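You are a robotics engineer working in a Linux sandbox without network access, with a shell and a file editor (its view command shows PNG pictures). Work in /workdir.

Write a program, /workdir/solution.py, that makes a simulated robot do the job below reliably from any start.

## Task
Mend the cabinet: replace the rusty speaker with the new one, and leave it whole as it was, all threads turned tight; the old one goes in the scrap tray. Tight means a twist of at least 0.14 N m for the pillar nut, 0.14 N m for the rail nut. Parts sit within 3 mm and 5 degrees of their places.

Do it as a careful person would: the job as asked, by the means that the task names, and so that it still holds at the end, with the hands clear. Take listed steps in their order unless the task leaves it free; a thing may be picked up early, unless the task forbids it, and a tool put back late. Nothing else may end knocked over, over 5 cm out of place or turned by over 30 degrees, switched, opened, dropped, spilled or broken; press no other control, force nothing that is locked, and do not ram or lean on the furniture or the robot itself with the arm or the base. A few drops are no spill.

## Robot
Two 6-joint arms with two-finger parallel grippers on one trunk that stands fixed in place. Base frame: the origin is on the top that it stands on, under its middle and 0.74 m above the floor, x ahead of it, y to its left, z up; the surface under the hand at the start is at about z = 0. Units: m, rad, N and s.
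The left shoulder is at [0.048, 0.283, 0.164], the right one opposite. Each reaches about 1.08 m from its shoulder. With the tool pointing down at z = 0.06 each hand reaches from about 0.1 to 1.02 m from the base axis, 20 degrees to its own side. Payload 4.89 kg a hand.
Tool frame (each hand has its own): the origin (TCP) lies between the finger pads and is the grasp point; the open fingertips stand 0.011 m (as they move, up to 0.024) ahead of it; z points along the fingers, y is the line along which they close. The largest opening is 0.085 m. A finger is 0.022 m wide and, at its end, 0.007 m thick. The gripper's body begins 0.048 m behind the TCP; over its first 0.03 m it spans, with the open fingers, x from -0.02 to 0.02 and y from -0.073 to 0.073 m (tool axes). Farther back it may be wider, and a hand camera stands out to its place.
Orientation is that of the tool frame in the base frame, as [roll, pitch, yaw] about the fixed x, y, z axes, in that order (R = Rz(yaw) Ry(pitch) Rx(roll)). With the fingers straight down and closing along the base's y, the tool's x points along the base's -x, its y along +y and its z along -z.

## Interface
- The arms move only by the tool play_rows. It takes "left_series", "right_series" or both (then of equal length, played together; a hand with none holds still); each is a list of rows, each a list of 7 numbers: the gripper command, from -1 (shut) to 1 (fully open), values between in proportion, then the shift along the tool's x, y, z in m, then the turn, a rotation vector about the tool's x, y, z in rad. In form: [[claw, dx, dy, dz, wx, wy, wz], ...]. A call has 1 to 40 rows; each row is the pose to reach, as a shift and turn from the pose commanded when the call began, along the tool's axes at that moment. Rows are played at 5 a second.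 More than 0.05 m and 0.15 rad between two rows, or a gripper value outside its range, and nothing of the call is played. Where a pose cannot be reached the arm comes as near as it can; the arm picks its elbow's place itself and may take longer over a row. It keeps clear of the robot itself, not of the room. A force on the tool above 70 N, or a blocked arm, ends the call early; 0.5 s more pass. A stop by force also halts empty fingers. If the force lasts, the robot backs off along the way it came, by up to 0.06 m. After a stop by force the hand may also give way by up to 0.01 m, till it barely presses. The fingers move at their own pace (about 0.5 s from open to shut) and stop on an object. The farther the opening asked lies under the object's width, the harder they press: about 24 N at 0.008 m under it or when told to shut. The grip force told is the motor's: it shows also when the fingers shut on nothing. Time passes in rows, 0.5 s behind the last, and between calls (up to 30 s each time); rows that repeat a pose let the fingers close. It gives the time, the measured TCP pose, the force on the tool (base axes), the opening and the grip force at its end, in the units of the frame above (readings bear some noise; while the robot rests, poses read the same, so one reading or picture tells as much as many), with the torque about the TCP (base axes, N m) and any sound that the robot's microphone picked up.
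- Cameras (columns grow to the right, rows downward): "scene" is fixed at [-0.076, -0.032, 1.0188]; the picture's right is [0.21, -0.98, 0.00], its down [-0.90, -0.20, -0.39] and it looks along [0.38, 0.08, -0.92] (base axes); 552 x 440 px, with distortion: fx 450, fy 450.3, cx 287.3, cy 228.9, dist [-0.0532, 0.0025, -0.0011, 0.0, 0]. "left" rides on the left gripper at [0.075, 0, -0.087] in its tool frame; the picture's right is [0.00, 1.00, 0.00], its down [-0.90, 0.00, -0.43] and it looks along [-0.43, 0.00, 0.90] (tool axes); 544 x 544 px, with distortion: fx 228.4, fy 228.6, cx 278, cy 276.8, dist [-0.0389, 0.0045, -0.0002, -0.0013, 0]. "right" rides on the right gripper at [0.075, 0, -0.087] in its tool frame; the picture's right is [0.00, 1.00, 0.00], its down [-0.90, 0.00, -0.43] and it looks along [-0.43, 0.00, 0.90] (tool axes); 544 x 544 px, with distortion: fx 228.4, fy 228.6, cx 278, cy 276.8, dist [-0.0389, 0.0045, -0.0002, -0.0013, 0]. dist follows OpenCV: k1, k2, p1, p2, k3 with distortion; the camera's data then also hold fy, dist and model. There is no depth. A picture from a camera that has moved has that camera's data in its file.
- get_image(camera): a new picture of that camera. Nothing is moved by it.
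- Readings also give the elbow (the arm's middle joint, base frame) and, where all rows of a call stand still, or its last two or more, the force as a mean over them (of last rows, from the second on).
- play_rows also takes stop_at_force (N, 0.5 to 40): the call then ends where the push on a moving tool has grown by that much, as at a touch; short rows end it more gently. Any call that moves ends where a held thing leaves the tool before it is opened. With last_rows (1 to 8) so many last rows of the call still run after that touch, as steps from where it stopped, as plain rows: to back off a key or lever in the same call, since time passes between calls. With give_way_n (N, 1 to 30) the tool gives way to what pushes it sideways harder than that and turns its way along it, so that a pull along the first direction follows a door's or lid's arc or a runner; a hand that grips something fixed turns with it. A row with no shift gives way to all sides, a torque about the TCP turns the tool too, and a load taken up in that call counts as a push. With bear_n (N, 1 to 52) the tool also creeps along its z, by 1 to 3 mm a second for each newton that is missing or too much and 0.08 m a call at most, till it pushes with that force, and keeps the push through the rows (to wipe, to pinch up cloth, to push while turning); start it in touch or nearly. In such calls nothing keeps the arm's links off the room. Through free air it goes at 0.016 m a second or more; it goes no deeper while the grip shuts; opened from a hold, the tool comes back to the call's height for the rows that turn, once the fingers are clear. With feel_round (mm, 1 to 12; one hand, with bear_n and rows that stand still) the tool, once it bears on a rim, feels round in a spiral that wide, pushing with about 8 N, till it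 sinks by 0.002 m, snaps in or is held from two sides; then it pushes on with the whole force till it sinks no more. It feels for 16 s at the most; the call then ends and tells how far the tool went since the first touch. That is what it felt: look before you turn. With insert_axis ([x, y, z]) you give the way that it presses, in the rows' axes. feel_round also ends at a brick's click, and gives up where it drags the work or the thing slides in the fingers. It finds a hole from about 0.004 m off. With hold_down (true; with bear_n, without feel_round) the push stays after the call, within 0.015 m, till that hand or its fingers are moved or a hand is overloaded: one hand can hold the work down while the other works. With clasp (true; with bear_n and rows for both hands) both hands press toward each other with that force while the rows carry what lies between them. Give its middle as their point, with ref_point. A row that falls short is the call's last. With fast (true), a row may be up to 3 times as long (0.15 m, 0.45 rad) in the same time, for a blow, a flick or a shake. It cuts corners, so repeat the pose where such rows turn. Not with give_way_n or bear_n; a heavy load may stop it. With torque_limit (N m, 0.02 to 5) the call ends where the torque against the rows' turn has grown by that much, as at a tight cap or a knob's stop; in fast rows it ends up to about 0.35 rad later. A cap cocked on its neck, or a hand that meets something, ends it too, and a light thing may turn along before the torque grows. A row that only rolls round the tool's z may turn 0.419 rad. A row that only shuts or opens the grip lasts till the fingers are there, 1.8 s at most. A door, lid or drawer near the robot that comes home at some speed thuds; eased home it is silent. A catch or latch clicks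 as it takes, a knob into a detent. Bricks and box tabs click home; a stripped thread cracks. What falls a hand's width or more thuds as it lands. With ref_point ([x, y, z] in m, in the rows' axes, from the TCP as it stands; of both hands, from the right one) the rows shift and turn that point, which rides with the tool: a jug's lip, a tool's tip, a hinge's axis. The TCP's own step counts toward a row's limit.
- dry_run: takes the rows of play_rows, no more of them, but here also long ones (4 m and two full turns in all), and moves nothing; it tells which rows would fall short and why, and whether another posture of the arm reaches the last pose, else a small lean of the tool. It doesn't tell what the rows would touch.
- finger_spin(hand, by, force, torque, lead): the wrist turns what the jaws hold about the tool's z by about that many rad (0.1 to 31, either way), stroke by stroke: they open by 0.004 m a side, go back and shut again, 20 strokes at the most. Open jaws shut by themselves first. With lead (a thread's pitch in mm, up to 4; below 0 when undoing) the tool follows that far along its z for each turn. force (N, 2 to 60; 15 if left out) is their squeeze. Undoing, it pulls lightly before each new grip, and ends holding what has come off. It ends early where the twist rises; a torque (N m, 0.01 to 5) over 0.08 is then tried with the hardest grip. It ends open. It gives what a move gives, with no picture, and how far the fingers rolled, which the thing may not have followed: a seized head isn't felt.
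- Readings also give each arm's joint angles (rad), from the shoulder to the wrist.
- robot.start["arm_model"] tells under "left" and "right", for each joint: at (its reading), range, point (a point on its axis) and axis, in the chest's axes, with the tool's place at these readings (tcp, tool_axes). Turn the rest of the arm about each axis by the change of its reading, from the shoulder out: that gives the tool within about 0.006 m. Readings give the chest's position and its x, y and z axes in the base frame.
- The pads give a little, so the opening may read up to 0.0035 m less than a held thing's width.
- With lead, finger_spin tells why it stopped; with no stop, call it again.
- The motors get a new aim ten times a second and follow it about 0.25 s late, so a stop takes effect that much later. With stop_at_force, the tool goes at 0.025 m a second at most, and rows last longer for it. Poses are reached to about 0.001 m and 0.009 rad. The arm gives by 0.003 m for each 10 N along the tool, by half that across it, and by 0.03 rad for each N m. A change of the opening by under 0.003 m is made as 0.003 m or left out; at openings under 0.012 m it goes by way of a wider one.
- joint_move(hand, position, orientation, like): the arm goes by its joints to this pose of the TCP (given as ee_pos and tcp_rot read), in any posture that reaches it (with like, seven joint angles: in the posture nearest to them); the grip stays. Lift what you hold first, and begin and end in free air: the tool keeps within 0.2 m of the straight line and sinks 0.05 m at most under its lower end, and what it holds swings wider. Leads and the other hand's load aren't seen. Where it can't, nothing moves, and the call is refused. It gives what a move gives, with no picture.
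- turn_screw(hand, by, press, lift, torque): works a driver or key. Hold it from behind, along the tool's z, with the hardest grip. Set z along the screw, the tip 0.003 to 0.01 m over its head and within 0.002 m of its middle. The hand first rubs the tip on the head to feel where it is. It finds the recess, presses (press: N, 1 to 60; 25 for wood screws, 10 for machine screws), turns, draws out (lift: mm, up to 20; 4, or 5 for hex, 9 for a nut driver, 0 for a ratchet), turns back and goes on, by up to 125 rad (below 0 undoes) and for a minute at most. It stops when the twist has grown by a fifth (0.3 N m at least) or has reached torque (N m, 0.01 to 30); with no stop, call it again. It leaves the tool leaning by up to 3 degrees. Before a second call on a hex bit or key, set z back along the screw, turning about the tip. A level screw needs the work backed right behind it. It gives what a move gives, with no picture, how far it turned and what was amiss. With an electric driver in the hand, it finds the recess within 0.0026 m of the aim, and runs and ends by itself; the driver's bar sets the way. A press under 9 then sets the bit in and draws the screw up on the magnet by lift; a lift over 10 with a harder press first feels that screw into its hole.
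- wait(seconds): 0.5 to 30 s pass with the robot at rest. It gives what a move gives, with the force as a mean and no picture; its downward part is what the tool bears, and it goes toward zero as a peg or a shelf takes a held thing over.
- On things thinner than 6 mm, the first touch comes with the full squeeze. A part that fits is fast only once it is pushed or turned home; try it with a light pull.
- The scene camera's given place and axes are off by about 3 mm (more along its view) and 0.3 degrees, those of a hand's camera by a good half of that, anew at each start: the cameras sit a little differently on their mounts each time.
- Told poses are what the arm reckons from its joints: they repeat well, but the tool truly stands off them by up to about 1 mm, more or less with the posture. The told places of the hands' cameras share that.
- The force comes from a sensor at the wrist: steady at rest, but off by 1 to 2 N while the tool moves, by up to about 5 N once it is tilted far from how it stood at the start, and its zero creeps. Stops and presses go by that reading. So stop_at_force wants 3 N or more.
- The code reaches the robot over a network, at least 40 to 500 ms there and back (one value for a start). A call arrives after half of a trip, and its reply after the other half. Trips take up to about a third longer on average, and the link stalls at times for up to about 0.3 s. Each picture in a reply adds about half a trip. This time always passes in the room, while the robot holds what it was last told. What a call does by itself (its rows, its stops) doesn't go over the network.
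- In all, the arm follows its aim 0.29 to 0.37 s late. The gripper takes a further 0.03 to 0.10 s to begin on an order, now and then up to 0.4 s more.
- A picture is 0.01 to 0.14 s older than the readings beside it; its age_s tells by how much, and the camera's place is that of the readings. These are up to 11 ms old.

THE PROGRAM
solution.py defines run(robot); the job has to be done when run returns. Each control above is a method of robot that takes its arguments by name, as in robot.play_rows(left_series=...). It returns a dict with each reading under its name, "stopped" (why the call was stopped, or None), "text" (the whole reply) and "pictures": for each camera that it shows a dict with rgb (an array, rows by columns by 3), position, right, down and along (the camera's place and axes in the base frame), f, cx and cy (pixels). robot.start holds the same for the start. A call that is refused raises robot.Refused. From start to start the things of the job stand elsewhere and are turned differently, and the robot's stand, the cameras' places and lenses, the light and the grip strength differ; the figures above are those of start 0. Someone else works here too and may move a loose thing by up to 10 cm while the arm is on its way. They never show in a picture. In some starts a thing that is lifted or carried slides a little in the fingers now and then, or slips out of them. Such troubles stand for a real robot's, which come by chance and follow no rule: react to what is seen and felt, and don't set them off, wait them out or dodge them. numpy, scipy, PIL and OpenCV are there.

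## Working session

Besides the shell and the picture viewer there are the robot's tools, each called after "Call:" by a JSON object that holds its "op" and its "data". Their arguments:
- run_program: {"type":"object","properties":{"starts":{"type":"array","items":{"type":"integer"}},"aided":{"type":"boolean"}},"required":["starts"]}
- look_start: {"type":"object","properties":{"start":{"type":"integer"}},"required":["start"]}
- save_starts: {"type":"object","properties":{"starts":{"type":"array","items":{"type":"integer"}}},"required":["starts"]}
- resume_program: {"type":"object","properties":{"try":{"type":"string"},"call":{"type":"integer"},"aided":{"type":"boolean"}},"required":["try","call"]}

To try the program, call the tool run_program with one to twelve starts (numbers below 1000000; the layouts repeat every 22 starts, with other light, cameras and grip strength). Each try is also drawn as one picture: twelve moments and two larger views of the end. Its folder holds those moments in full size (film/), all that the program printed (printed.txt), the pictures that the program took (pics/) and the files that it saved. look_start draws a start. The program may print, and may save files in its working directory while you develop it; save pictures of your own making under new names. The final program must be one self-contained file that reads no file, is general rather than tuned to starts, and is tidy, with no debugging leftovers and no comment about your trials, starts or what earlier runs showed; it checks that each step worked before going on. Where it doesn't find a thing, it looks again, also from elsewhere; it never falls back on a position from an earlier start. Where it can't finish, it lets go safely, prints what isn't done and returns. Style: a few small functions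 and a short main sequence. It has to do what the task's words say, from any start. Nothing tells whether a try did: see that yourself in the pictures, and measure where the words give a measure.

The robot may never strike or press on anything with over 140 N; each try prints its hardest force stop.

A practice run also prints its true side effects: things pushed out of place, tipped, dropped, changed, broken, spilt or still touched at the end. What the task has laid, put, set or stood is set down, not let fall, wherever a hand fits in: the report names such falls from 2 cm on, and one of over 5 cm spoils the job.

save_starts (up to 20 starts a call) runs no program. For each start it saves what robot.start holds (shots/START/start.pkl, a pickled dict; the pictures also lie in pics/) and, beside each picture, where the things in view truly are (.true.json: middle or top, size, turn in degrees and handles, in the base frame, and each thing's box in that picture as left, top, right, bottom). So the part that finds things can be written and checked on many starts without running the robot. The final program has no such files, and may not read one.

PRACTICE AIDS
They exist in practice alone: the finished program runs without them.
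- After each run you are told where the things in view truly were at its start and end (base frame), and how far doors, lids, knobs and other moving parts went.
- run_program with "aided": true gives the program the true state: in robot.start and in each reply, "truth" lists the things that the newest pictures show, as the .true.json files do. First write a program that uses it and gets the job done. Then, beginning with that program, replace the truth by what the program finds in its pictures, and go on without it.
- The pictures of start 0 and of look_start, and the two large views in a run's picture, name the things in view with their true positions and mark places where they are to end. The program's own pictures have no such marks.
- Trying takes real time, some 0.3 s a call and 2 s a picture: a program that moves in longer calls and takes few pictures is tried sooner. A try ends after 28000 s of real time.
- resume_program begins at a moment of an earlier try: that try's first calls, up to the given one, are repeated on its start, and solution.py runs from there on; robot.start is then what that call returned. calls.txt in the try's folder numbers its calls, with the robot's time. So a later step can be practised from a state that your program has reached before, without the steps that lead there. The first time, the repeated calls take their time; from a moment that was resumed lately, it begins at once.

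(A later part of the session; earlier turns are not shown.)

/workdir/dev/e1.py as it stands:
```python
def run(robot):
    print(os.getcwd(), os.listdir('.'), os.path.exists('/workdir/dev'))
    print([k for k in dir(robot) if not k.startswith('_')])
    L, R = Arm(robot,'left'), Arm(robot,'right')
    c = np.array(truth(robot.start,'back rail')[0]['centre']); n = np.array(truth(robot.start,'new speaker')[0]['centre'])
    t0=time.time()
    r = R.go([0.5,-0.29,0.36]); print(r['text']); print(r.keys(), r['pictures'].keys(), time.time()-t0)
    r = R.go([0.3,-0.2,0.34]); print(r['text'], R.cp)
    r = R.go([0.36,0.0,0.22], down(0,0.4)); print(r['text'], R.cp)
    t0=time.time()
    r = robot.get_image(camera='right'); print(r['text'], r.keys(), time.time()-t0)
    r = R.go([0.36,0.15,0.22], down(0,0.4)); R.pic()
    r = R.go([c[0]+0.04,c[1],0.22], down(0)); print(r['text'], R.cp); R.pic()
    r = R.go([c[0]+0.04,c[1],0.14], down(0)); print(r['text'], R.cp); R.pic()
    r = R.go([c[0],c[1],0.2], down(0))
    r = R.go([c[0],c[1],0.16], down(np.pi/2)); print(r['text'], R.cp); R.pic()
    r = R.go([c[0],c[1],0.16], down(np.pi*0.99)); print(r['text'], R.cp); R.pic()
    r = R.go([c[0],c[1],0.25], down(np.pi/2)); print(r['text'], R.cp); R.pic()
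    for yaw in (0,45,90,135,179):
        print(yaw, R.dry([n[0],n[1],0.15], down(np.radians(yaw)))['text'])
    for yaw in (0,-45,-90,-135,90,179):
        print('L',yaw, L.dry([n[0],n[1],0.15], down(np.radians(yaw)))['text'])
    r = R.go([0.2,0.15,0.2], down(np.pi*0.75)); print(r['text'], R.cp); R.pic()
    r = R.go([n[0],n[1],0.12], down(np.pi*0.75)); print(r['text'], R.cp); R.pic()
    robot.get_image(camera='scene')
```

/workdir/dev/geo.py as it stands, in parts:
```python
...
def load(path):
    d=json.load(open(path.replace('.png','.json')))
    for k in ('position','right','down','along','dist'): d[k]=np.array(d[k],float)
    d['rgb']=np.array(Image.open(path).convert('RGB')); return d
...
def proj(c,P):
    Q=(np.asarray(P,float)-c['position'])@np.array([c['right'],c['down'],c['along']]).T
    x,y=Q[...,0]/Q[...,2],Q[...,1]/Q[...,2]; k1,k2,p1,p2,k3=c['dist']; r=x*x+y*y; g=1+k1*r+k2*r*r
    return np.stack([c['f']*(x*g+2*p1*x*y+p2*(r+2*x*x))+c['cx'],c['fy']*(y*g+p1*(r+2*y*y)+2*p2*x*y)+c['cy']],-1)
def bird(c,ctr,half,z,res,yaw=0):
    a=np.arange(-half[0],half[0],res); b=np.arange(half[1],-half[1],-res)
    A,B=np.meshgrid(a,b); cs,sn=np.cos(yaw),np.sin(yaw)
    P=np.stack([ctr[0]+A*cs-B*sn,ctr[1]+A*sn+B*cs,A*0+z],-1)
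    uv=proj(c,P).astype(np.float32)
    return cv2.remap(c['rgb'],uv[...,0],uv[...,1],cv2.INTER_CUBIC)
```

View /workdir/tmp/a.png

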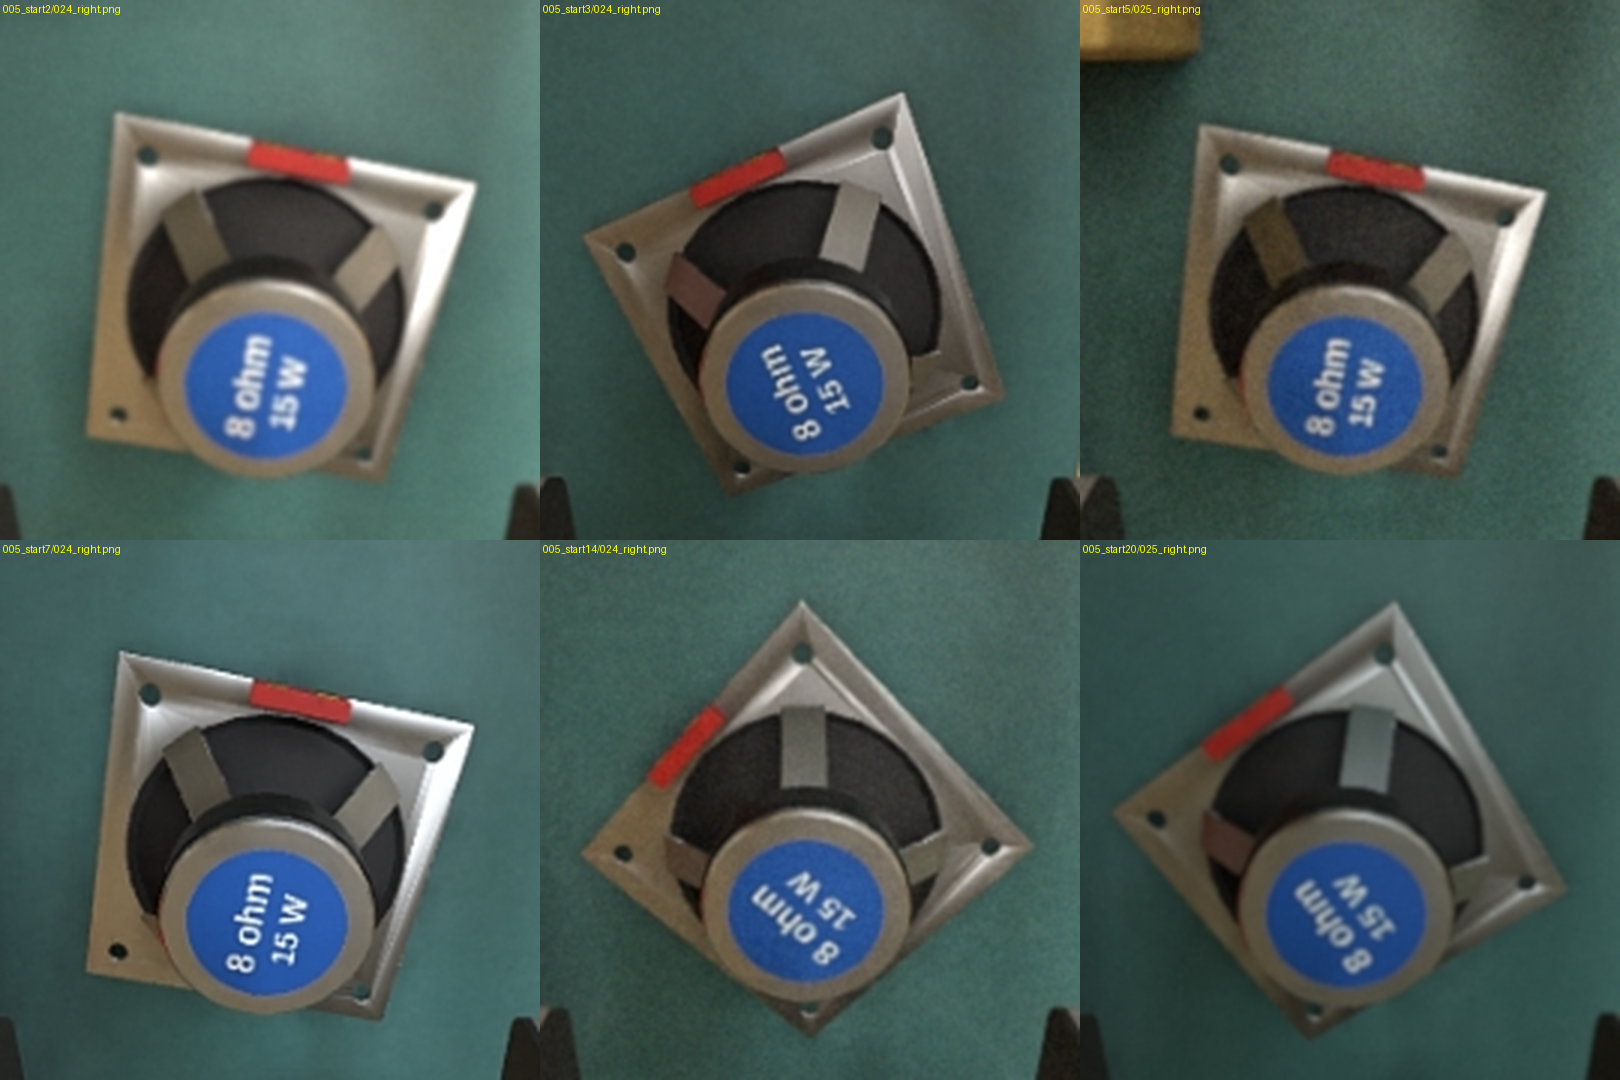

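View /workdir/tmp/b.png

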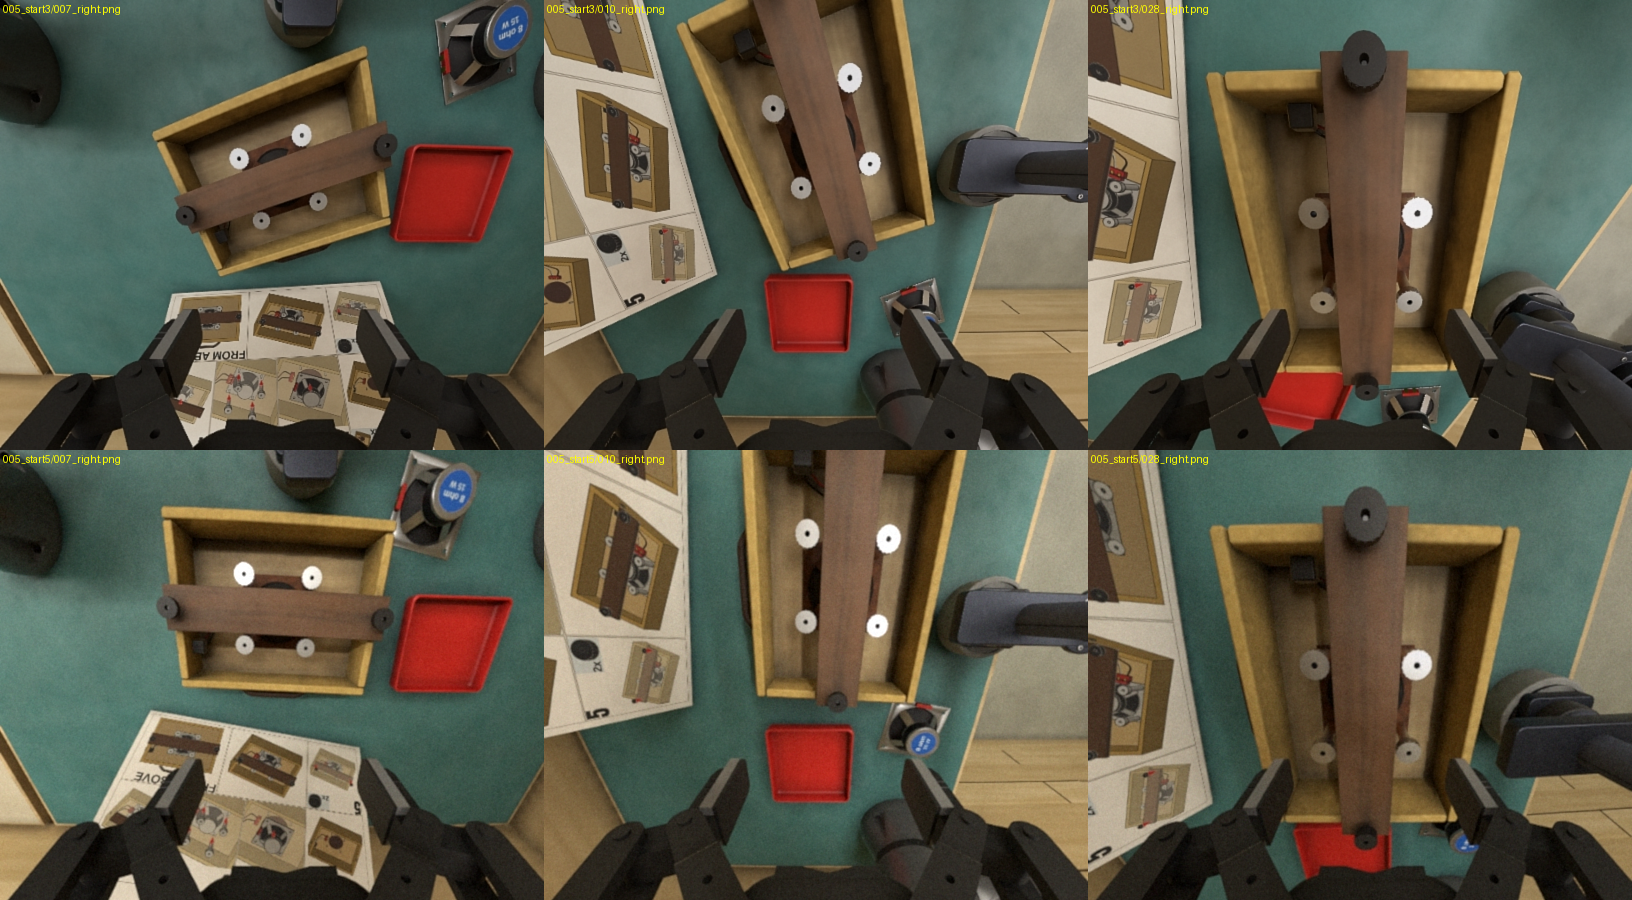

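```bash
cd /workdir; cat > dev/v1.py <<'EOF'
import sys,glob; sys.path.insert(0,'/workdir/dev')
from geo import *
from scipy.spatial.transform import Rotation as Rot
from scipy.optimize import least_squares
def calcam(c,cal):
    R=np.array([c['right'],c['down'],c['along']]).T
    R2=R@Rot.from_rotvec(cal[3:]).as_matrix(); d=dict(c); d['position']=c['position']+R@cal[:3]; d['right'],d['down'],d['along']=R2.T; return d
def circ(c,r,n=32):
    a=np.arange(n)*2*np.pi/n; u=np.stack([np.cos(a),np.sin(a),0*a],1); return np.array(c)+r*u, np.stack([-u[:,1],u[:,0],0*a],1)
def edges(c,P,T,reach):
    uv=proj(c,P); t=proj(c,P+1e-4*T)-uv; t/=np.linalg.norm(t,axis=1)[:,None]; n=np.stack([t[:,1],-t[:,0]],1)
    s=np.arange(-reach-1,reach+1.01,0.5)
    q=(uv[:,None]+s[None,:,None]*n[:,None]).astype(np.float32)
    pr=cv2.remap(c['f32'],q[...,0],q[...,1],cv2.INTER_CUBIC)
    g=np.linalg.norm(pr[:,2:]-pr[:,:-2],axis=2); s=s[1:-1]
    k=np.argmax(g[:,1:-1],1)+1; i=np.arange(len(k)); a,b,d=g[i,k-1],g[i,k],g[i,k+1]
    o=s[k]+0.5*np.clip(0.5*(a-d)/(a-2*b+d-1e-9),-1,1)
    return uv+o[:,None]*n,n,b
def fitdisc(c,p,r0,reach=(5,3,2,2)):
    x=np.array([p[0],p[1],r0]); z=p[2]
    for re in reach:
        e,n,w=edges(c,*circ([x[0],x[1],z],x[2]),re)
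        f=lambda x: ((proj(c,circ([x[0],x[1],z],x[2])[0])-e)*n).sum(1)
        s=least_squares(f,x,loss='cauchy',f_scale=0.4,x_scale=1e-3); x=s.x
    return x,np.median(np.abs(s.fun))
if __name__=='__main__':
  for run,st in [('003_start0',0),('005_start3',3),('005_start5',5),('005_start14',14)]:
    t=json.load(open(f'shots/{st}/pics/000_scene.true.json'))['things']
    nuts=[np.array([*x['centre'][:2],0.081]) for x in t if x['name']=='pillar nut']
    obs=[]
    for f in sorted(glob.glob(f'runs/{run}/pics/*_right.png'))[1:]:
        c=load(f); c['f32']=cv2.GaussianBlur(c['rgb'].astype(np.float32),(0,0),0.6)
        for i,p in enumerate(nuts):
            uv=proj(c,p)
            if not (20<uv[0]<520 and 20<uv[1]<330): continue
            x,e=fitdisc(c,p,0.011)
            h,e2=fitdisc(c,[x[0],x[1],p[2]],0.0022,(1.5,1.5))
            if e<0.25 and abs(x[2]-0.011)<0.0007:
                obs.append((c,i,proj(c,[x[0],x[1],p[2]])))
                if st==0: print(f[-13:],i,np.round((x[:2]-p[:2])*1e3,2),round(x[2]*1e3,2),round(e,2),np.round((h[:2]-x[:2])*1e3,2),round(h[2]*1e3,2))
    def f(x):
        N=x[6:].reshape(4,3)
        return np.concatenate([proj(calcam(c,x[:6]),N[i])-uv for c,i,uv in obs]+[x[:3]/0.002*0.1,x[3:6]/0.003*0.1,(N[:,2]-0.081)/0.0003*0.1])
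    s=least_squares(f,np.r_[np.zeros(6),np.ravel(nuts)],x_scale=1e-3,loss='soft_l1',f_scale=0.2)
    N=s.x[6:].reshape(4,3)
    print(run,len(obs),'cal',np.round(s.x[:6]*1e3,2),'rms',np.sqrt(np.mean(s.fun[:2*len(obs)]**2)).round(3)); print(np.round((N-nuts)*1e3,2).tolist(),[round(1e3*np.linalg.norm(N[a]-N[b]),2) for a,b in ((0,1),(0,2),(1,3),(2,3))])
    np.save(f'tmp/cal{st}.npy',s.x)
EOF
python3 dev/v1.py; python3 - <<'EOF'
import pickle,numpy as np
from scipy.spatial.transform import Rotation as Rot
for i in (0,1,2,3,5):
    s=pickle.load(open(f'/workdir/shots/{i}/start.pkl','rb')); c=s['pictures']['right']; R=np.array(s['arm_model']['right']['tool_axes']); R2=Rot.from_euler('xyz',s['right_tcp_rot']).as_matrix()
    print(np.round(R2.T@(c['position']-s['right_ee_pos']),4), np.round(R2.T@c['along'],4), np.round(R2.T@c['right'],4), c['f'],c['cx'],c['cy'],c['dist'], np.round(R2.T@R.T,4)[0])
EOF
```

```text
003_start0 0 cal [0. 0. 0. 0. 0. 0.] rms nan
[[0.0, 0.0, 0.0], [0.0, 0.0, 0.0], [0.0, 0.0, 0.0], [0.0, 0.0, 0.0]] [np.float64(83.38), np.float64(83.49), np.float64(84.38), np.float64(84.48)]
005_start3 0 cal [0. 0. 0. 0. 0. 0.] rms nan
[[0.0, 0.0, 0.0], [0.0, 0.0, 0.0], [0.0, 0.0, 0.0], [0.0, 0.0, 0.0]] [np.float64(83.49), np.float64(84.12), np.float64(84.43), np.float64(84.43)]
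005_start5 0 cal [0. 0. 0. 0. 0. 0.] rms nan
[[0.0, 0.0, 0.0], [0.0, 0.0, 0.0], [0.0, 0.0, 0.0], [0.0, 0.0, 0.0]] [np.float64(84.1), np.float64(84.1), np.float64(84.1), np.float64(84.1)]
005_start14 0 cal [0. 0. 0. 0. 0. 0.] rms nan
[[0.0, 0.0, 0.0], [0.0, 0.0, 0.0], [0.0, 0.0, 0.0], [0.0, 0.0, 0.0]] [np.float64(84.01), np.float64(84.01), np.float64(84.01), np.float64(84.01)]
[ 0.075  -0.0002 -0.0881] [-0.4305  0.0016  0.9025] [ 2.1e-03  1.0e+00 -8.0e-04] 228.4 278.0 276.8 [-0.0389  0.0045 -0.0002 -0.0013  0.    ] [ 1.0e+00  1.2e-03 -4.0e-04]
[ 0.0748 -0.0003 -0.0878] [-0.43    0.0011  0.9028] [ 5.e-04  1.e+00 -1.e-03] 228.4 278.0 276.8 [-0.0389  0.0045 -0.0002 -0.0013  0.    ] [1.e+00 1.e-03 1.e-04]
[ 0.0751  0.0003 -0.0876] [-4.296e-01 -2.000e-04  9.030e-01] [-4.e-04  1.e+00  1.e-04] 228.4 278.0 276.8 [-0.0389  0.0045 -0.0002 -0.0013  0.    ] [ 1.e+00 -2.e-04 -2.e-04]
[ 0.0749 -0.0001 -0.0878] [-0.4291 -0.0013  0.9033] [-2.0e-04  1.0e+00  1.3e-03] 228.4 278.0 276.8 [-0.0389  0.0045 -0.0002 -0.0013  0.    ] [ 1.0e+00 -3.0e-04  1.1e-03]
[ 0.0752 -0.0003 -0.0879] [-0.43    0.0024  0.9028] [ 0.0013  1.     -0.002 ] 228.4 278.0 276.8 [-0.0389  0.0045 -0.0002 -0.0013  0.    ] [1.     0.0013 0.0013]
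numpy/_core/fromnumeric.py:3860: RuntimeWarning: Mean of empty slice.
  return _methods._mean(a, axis=axis, dtype=dtype,
numpy/_core/_methods.py:144: RuntimeWarning: invalid value encountered in scalar divide
  ret = ret.dtype.type(ret / rcount)
```

```bash
cd /workdir; python3 -c "
import sys; sys.path.insert(0,'dev')
from geo import *
ims=[]
for f in ('009','012','015','018','021'):
    c=load(f'runs/003_start0/pics/{f}_right.png')
    ims.append(np.hstack([bird(c,p,(0.02,0.02),z,0.0002) for p,z in (((0.15,0.004),0.081),((0.233,-0.004),0.081),((0.141,-0.079),0.081),((0.225,-0.088),0.081),((0.2,0.087),0.113),((0.174,-0.17),0.113))]))
Image.fromarray(np.vstack(ims)).save('tmp/a.png')
"
```

```text
(no output)
```

View /workdir/tmp/a.png

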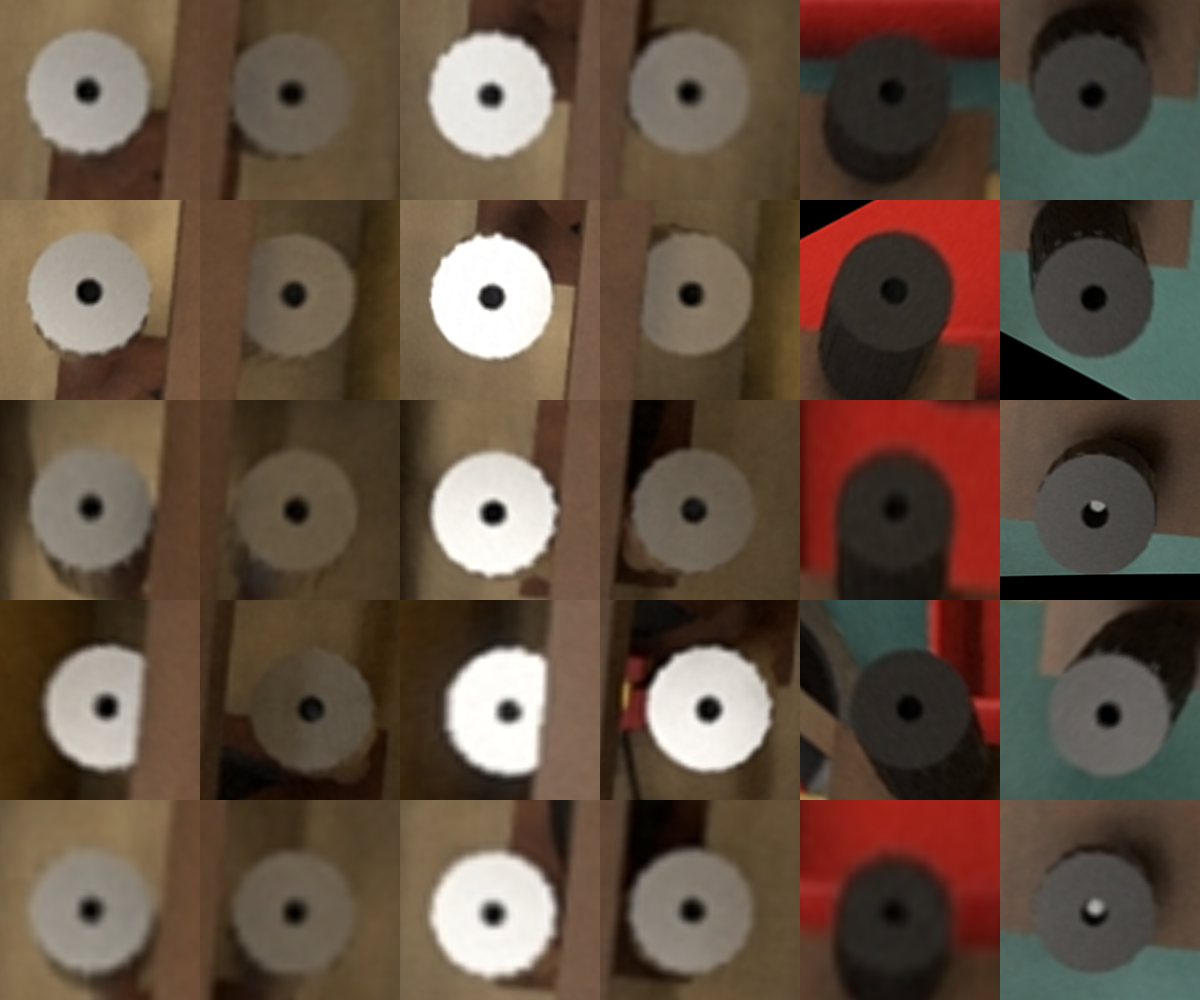

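```bash
cd /workdir; cat > dev/v2.py <<'EOF'
import sys,glob; sys.path.insert(0,'/workdir/dev')
from v1 import *
def patch(c,p,half,res,img):
    a=np.arange(-half,half+res/2,res); A,B=np.meshgrid(a,a)
    uv=proj(c,np.stack([p[0]+A,p[1]+B,A*0+p[2]],-1)).astype(np.float32)
    return cv2.remap(img,uv[...,0],uv[...,1],cv2.INTER_LINEAR,borderMode=cv2.BORDER_REPLICATE),A,B
def hole(c,p,reach=0.006):
    res=0.0004
    g,A,B=patch(c,p,reach+0.01,res,c['rgb'].astype(np.float32).mean(2))
    a=np.arange(-22,23)*res; r=np.hypot(*np.meshgrid(a,a)); 
    L=np.log(g+8); core=(r<0.002).astype(np.float32); ring=((r>0.004)&(r<0.008)).astype(np.float32)
    m=cv2.filter2D(L,-1,ring/ring.sum()); sd=np.sqrt(np.maximum(cv2.filter2D(L*L,-1,ring/ring.sum())-m*m,0))
    sc=m-cv2.filter2D(L,-1,core/core.sum())-2*sd; sc[np.hypot(A,B)>reach]=-9
    k=np.unravel_index(sc.argmax(),sc.shape); q=np.array([p[0]+A[k],p[1]+B[k],p[2]])
    for _ in range(4):
        g,A,B=patch(c,q,0.007,0.0002,c['rgb'].astype(np.float32).mean(2)); r=np.hypot(A,B); m=(r>0.0045)&(r<0.007)
        co=np.linalg.lstsq(np.stack([A[m],B[m],1+0*A[m]],1),g[m],rcond=None)[0]; d=1-g/(co[0]*A+co[1]*B+co[2])
        w=np.clip(d/np.percentile(d[r<0.002],70),0.15,0.8)-0.15; w*=r<0.0042
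        q=q+[(w*A).sum()/w.sum(),(w*B).sum()/w.sum(),0]
    return q,sc.max()
if __name__=='__main__':
  for run,st in [('003_start0',0),('005_start3',3),('005_start5',5),('005_start14',14),('005_start20',20)]:
    t=json.load(open(f'shots/{st}/pics/000_scene.true.json'))['things']
    nuts=np.array([[*x['centre'][:2],x['foot_top_z'][1]] for x in t if 'nut' in x['name']])
    obs=[]
    for f in sorted(glob.glob(f'runs/{run}/pics/*_right.png'))[1:]:
        c=load(f)
        for i,p in enumerate(nuts):
            uv=proj(c,p)
            if not (20<uv[0]<520 and 20<uv[1]<330): continue
            q,e=hole(c,p)
            ang=np.degrees(np.arctan2(np.linalg.norm((q-c['position'])[:2]),(c['position']-q)[2]))
            if e>0.3 and (i<4 or ang>30): obs.append((c,i,proj(c,q),f[-13:-10],e))
    def f(x):
        N=x[6:].reshape(6,3)
        return np.concatenate([proj(calcam(c,x[:6]),N[i])-uv for c,i,uv,_,_ in obs]+[x[:3]/0.002*0.1,x[3:6]/0.003*0.1,(N[:,2]-nuts[:,2])/0.0003*0.1,(N-nuts).ravel()*10])
    s=least_squares(f,np.r_[np.zeros(6),np.ravel(nuts)],x_scale=1e-3,loss='soft_l1',f_scale=0.2)
    N=s.x[6:].reshape(6,3)
    print(run,len(obs),'cal',np.round(s.x[:6]*1e3,2),'rms',np.sqrt(np.mean(s.fun[:2*len(obs)]**2)).round(3)); print(np.round((N-nuts)*1e3,2).tolist(),np.round([1e3*np.linalg.norm(N[a]-N[b]) for a,b in ((0,1),(0,2),(1,3),(2,3),(4,5))],2))
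    if st==0: print([(o[3],o[1],np.round(r,2).tolist()) for o,r in zip(obs,s.fun[:2*len(obs)].reshape(-1,2))])
    np.save(f'tmp/cal{st}.npy',s.x)
EOF
python3 dev/v2.py
```

```text
003_start0 29 cal [-0.96  1.09  1.44 -2.43 -2.63 -0.82] rms 0.101
[[-0.28, 0.02, 0.13], [0.32, -0.39, -0.04], [0.28, -0.56, -0.05], [-0.1, -0.07, -0.05], [0.15, -0.61, 0.03], [0.38, -0.34, 0.04]] [ 84.02  84.01  84.11  84.05 258.01]
[('009', 0, [-0.11, 0.11]), ('009', 1, [-0.02, 0.12]), ('009', 2, [-0.08, -0.02]), ('009', 3, [-0.08, 0.05]), ('009', 4, [-0.07, 0.11]), ('009', 5, [-0.11, 0.05]), ('012', 0, [0.06, -0.02]), ('012', 1, [0.1, 0.07]), ('012', 2, [-0.08, -0.04]), ('012', 3, [-0.01, 0.05]), ('012', 4, [0.05, -0.07]), ('012', 5, [-0.06, 0.02]), ('015', 0, [0.01, -0.02]), ('015', 1, [0.25, -0.05]), ('015', 2, [-0.09, 0.18]), ('015', 3, [0.07, 0.08]), ('018', 0, [0.02, -0.12]), ('018', 1, [0.01, -0.24]), ('018', 2, [-0.02, -0.13]), ('018', 3, [-0.06, -0.05]), ('018', 4, [0.0, -0.01]), ('018', 5, [-0.28, -0.05]), ('021', 0, [0.18, 0.09]), ('021', 1, [0.19, 0.0]), ('021', 2, [0.1, 0.01]), ('021', 3, [0.08, -0.14]), ('035', 0, [0.21, 0.05]), ('035', 1, [0.08, 0.03]), ('037', 0, [-0.08, -0.01])]
005_start3 12 cal [-0.35  0.2  -1.49 -0.72  0.64 -1.21] rms 0.036
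[[0.02, -0.54, -0.12], [0.7, -1.03, -0.0], [0.59, -0.26, -0.08], [0.23, -0.69, 0.18], [0.0, 0.0, 0.0], [0.0, 0.0, 0.0]] [ 83.97  84.04  83.97  83.96 258.04]
005_start5 12 cal [-1.53  1.5  -2.61  3.73 -0.36  0.41] rms 0.036
[[0.73, 0.93, -0.05], [0.62, 0.94, 0.05], [0.77, 1.07, -0.05], [0.59, 1.09, -0.02], [0.0, 0.0, 0.0], [0.0, 0.0, 0.0]] [ 83.98  83.95  83.94  83.92 258.33]
005_start14 12 cal [-0.72  3.18 -2.75 -0.14 -1.6   1.78] rms 0.039
[[-0.25, -0.59, -0.04], [-0.33, -0.54, -0.09], [-0.16, -0.45, 0.09], [-0.28, -0.35, -0.03], [0.0, 0.0, 0.0], [0.0, 0.0, 0.0]] [ 83.92  83.87  83.82  83.88 258.02]
005_start20 12 cal [-0.02  3.89  1.98  3.19 -0.02  1.32] rms 0.037
[[-0.37, 0.73, 0.1], [-0.34, 0.46, -0.08], [-0.6, 0.68, 0.01], [-0.6, 0.5, -0.02], [0.0, 0.0, 0.0], [0.0, 0.0, 0.0]] [ 84.    84.03  83.92  83.99 258.12]
```

```bash
cd /workdir; cat > tmp/t.py <<'EOF'
import sys,glob,re; sys.path.insert(0,'/workdir/dev')
from v2 import *
a=np.arcsin(0.4297); M=np.array([[0,1,0],[-np.cos(a),0,-np.sin(a)],[-np.sin(a),0,np.cos(a)]]).T
for st in (2,3,5,7,9,10,11,13,14,18,20,21):
    fs=sorted(glob.glob(f'runs/005_start{st}/pics/*_right.png')); txt=open(f'runs/005_start{st}/printed.txt').read()
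    t=json.load(open(f'shots/{st}/pics/000_scene.true.json'))['things']; n=[x for x in t if x['name']=='new speaker'][0]['centre']; r=[x for x in t if x['name']=='back rail'][0]['centre']
    s=pickle.load(open(f'shots/{st}/start.pkl','rb')); out=[]
    for f,tag,cmd in ((fs[0],None,s['right_ee_pos']),(fs[2],'v',[.22,.08,.28]),(fs[3],'n',[n[0],n[1],.12]),(fs[4],'c',[r[0],r[1],.18])):
        c=load(f); R=np.array([c['right'],c['down'],c['along']]).T@M.T; p=c['position']-R@[0.075,0,-0.0878]
        told=np.array(eval(re.search(r'## %s t: \S+ \| ee_pos: (\[.*?\])'%tag,txt).group(1))) if tag else np.array(cmd)
        out.append('cam-cmd %s told-cam %s tilt %s'%(np.round((p-cmd)*1e3,1),np.round((told-p)*1e3,1),np.round(R[:2,2]*1e3,0)))
    if st<11: print(st,' ; '.join(out))
x=np.load('tmp/cal0.npy'); N=x[6:].reshape(6,3); ctr=N[:4].mean(0); d=N[5]-N[4]; yaw=np.arctan2(d[1],d[0])
ims=[]
for f in ('009','021'):
    c=calcam(load(f'runs/003_start0/pics/{f}_right.png'),x[:6]); im=bird(c,ctr,(0.16,0.135),0.084,0.0004,yaw).copy()
    for v in (-0.135,-0.123,0.123,0.135): cv2.line(im,(int((v+.16)/.0004),0),(int((v+.16)/.0004),999),(255,0,255),1)
    for v in (-0.105,-0.093,0.093,0.105): cv2.line(im,(0,int((.135-v)/.0004)),(999,int((.135-v)/.0004)),(255,0,255),1)
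    ims.append(im)
Image.fromarray(np.hstack(ims)).save('tmp/a.png')
EOF
python3 tmp/t.py
```

```text
2 cam-cmd [-0.1  0.2 -0.3] told-cam [ 0.1 -0.2  0.3] tilt [2. 2.] ; cam-cmd [-0.4  0.7 -0.2] told-cam [ 0.1 -0.7  0.1] tilt [2. 1.] ; cam-cmd [-0.2  0.1 -0.2] told-cam [ 0.1 -0.2 -0.2] tilt [ 2. -1.] ; cam-cmd [-0.7  0.5 -0.6] told-cam [ 0.  -0.5 -0.1] tilt [-4.  4.]
3 cam-cmd [ 0.  -0.3 -0. ] told-cam [-0.   0.3  0. ] tilt [ 1. -2.] ; cam-cmd [ 0.1 -0.3  0.3] told-cam [ 0.2  0.5 -0.1] tilt [ 0. -5.] ; cam-cmd [-0.4 -0.5 -0. ] told-cam [ 0.2  0.3 -0.1] tilt [ 1. -6.] ; cam-cmd [-0.3 -0.7 -0.4] told-cam [0.1 0.1 0.1] tilt [-4.  0.]
5 cam-cmd [-0.2 -0.   0.1] told-cam [ 0.2  0.  -0.1] tilt [4. 2.] ; cam-cmd [-1.1  0.   0.1] told-cam [-0.1  0.2 -0.1] tilt [ 4. -1.] ; cam-cmd [-1.6 -1.   0.3] told-cam [0.1 0.1 0.3] tilt [-3.  2.] ; cam-cmd [-1.4 -0.1  0.1] told-cam [ 0.2 -0.1 -0. ] tilt [-1.  3.]
7 cam-cmd [-0.7 -0.3  0.2] told-cam [ 0.7  0.3 -0.2] tilt [2. 1.] ; cam-cmd [-0.2 -0.3  0. ] told-cam [ 0.4  0.4 -0.3] tilt [-1. -4.] ; cam-cmd [-0.4 -0.1  0.1] told-cam [-0.1  0.4 -0.6] tilt [-1. -4.] ; cam-cmd [-0.9 -0.1  0. ] told-cam [ 0.8 -0.3 -0.5] tilt [-1.  0.]
9 cam-cmd [-0.1  0.1 -0.1] told-cam [ 0.1 -0.1  0.1] tilt [0. 1.] ; cam-cmd [-0.1  0.8  0.4] told-cam [-0.1 -0.1 -0. ] tilt [ 1. -2.] ; cam-cmd [-0.2  0.9  1. ] told-cam [-0.2 -0.3 -0.2] tilt [-2.  1.] ; cam-cmd [-0.5  0.8 -0. ] told-cam [ 0.5 -0.5  0.2] tilt [-2. -1.]
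10 cam-cmd [ 0.  -0.3  0.1] told-cam [-0.   0.3 -0.1] tilt [ 1. -0.] ; cam-cmd [-0.1  0.3  0.4] told-cam [-0.2  0.2  0.1] tilt [ 4. -3.] ; cam-cmd [0.1 0.3 0.3] told-cam [-0.4  0.1 -0.3] tilt [0. 0.] ; cam-cmd [-0.2  0.3 -0.3] told-cam [-0.2  0.4  0.1] tilt [0. 1.]
```

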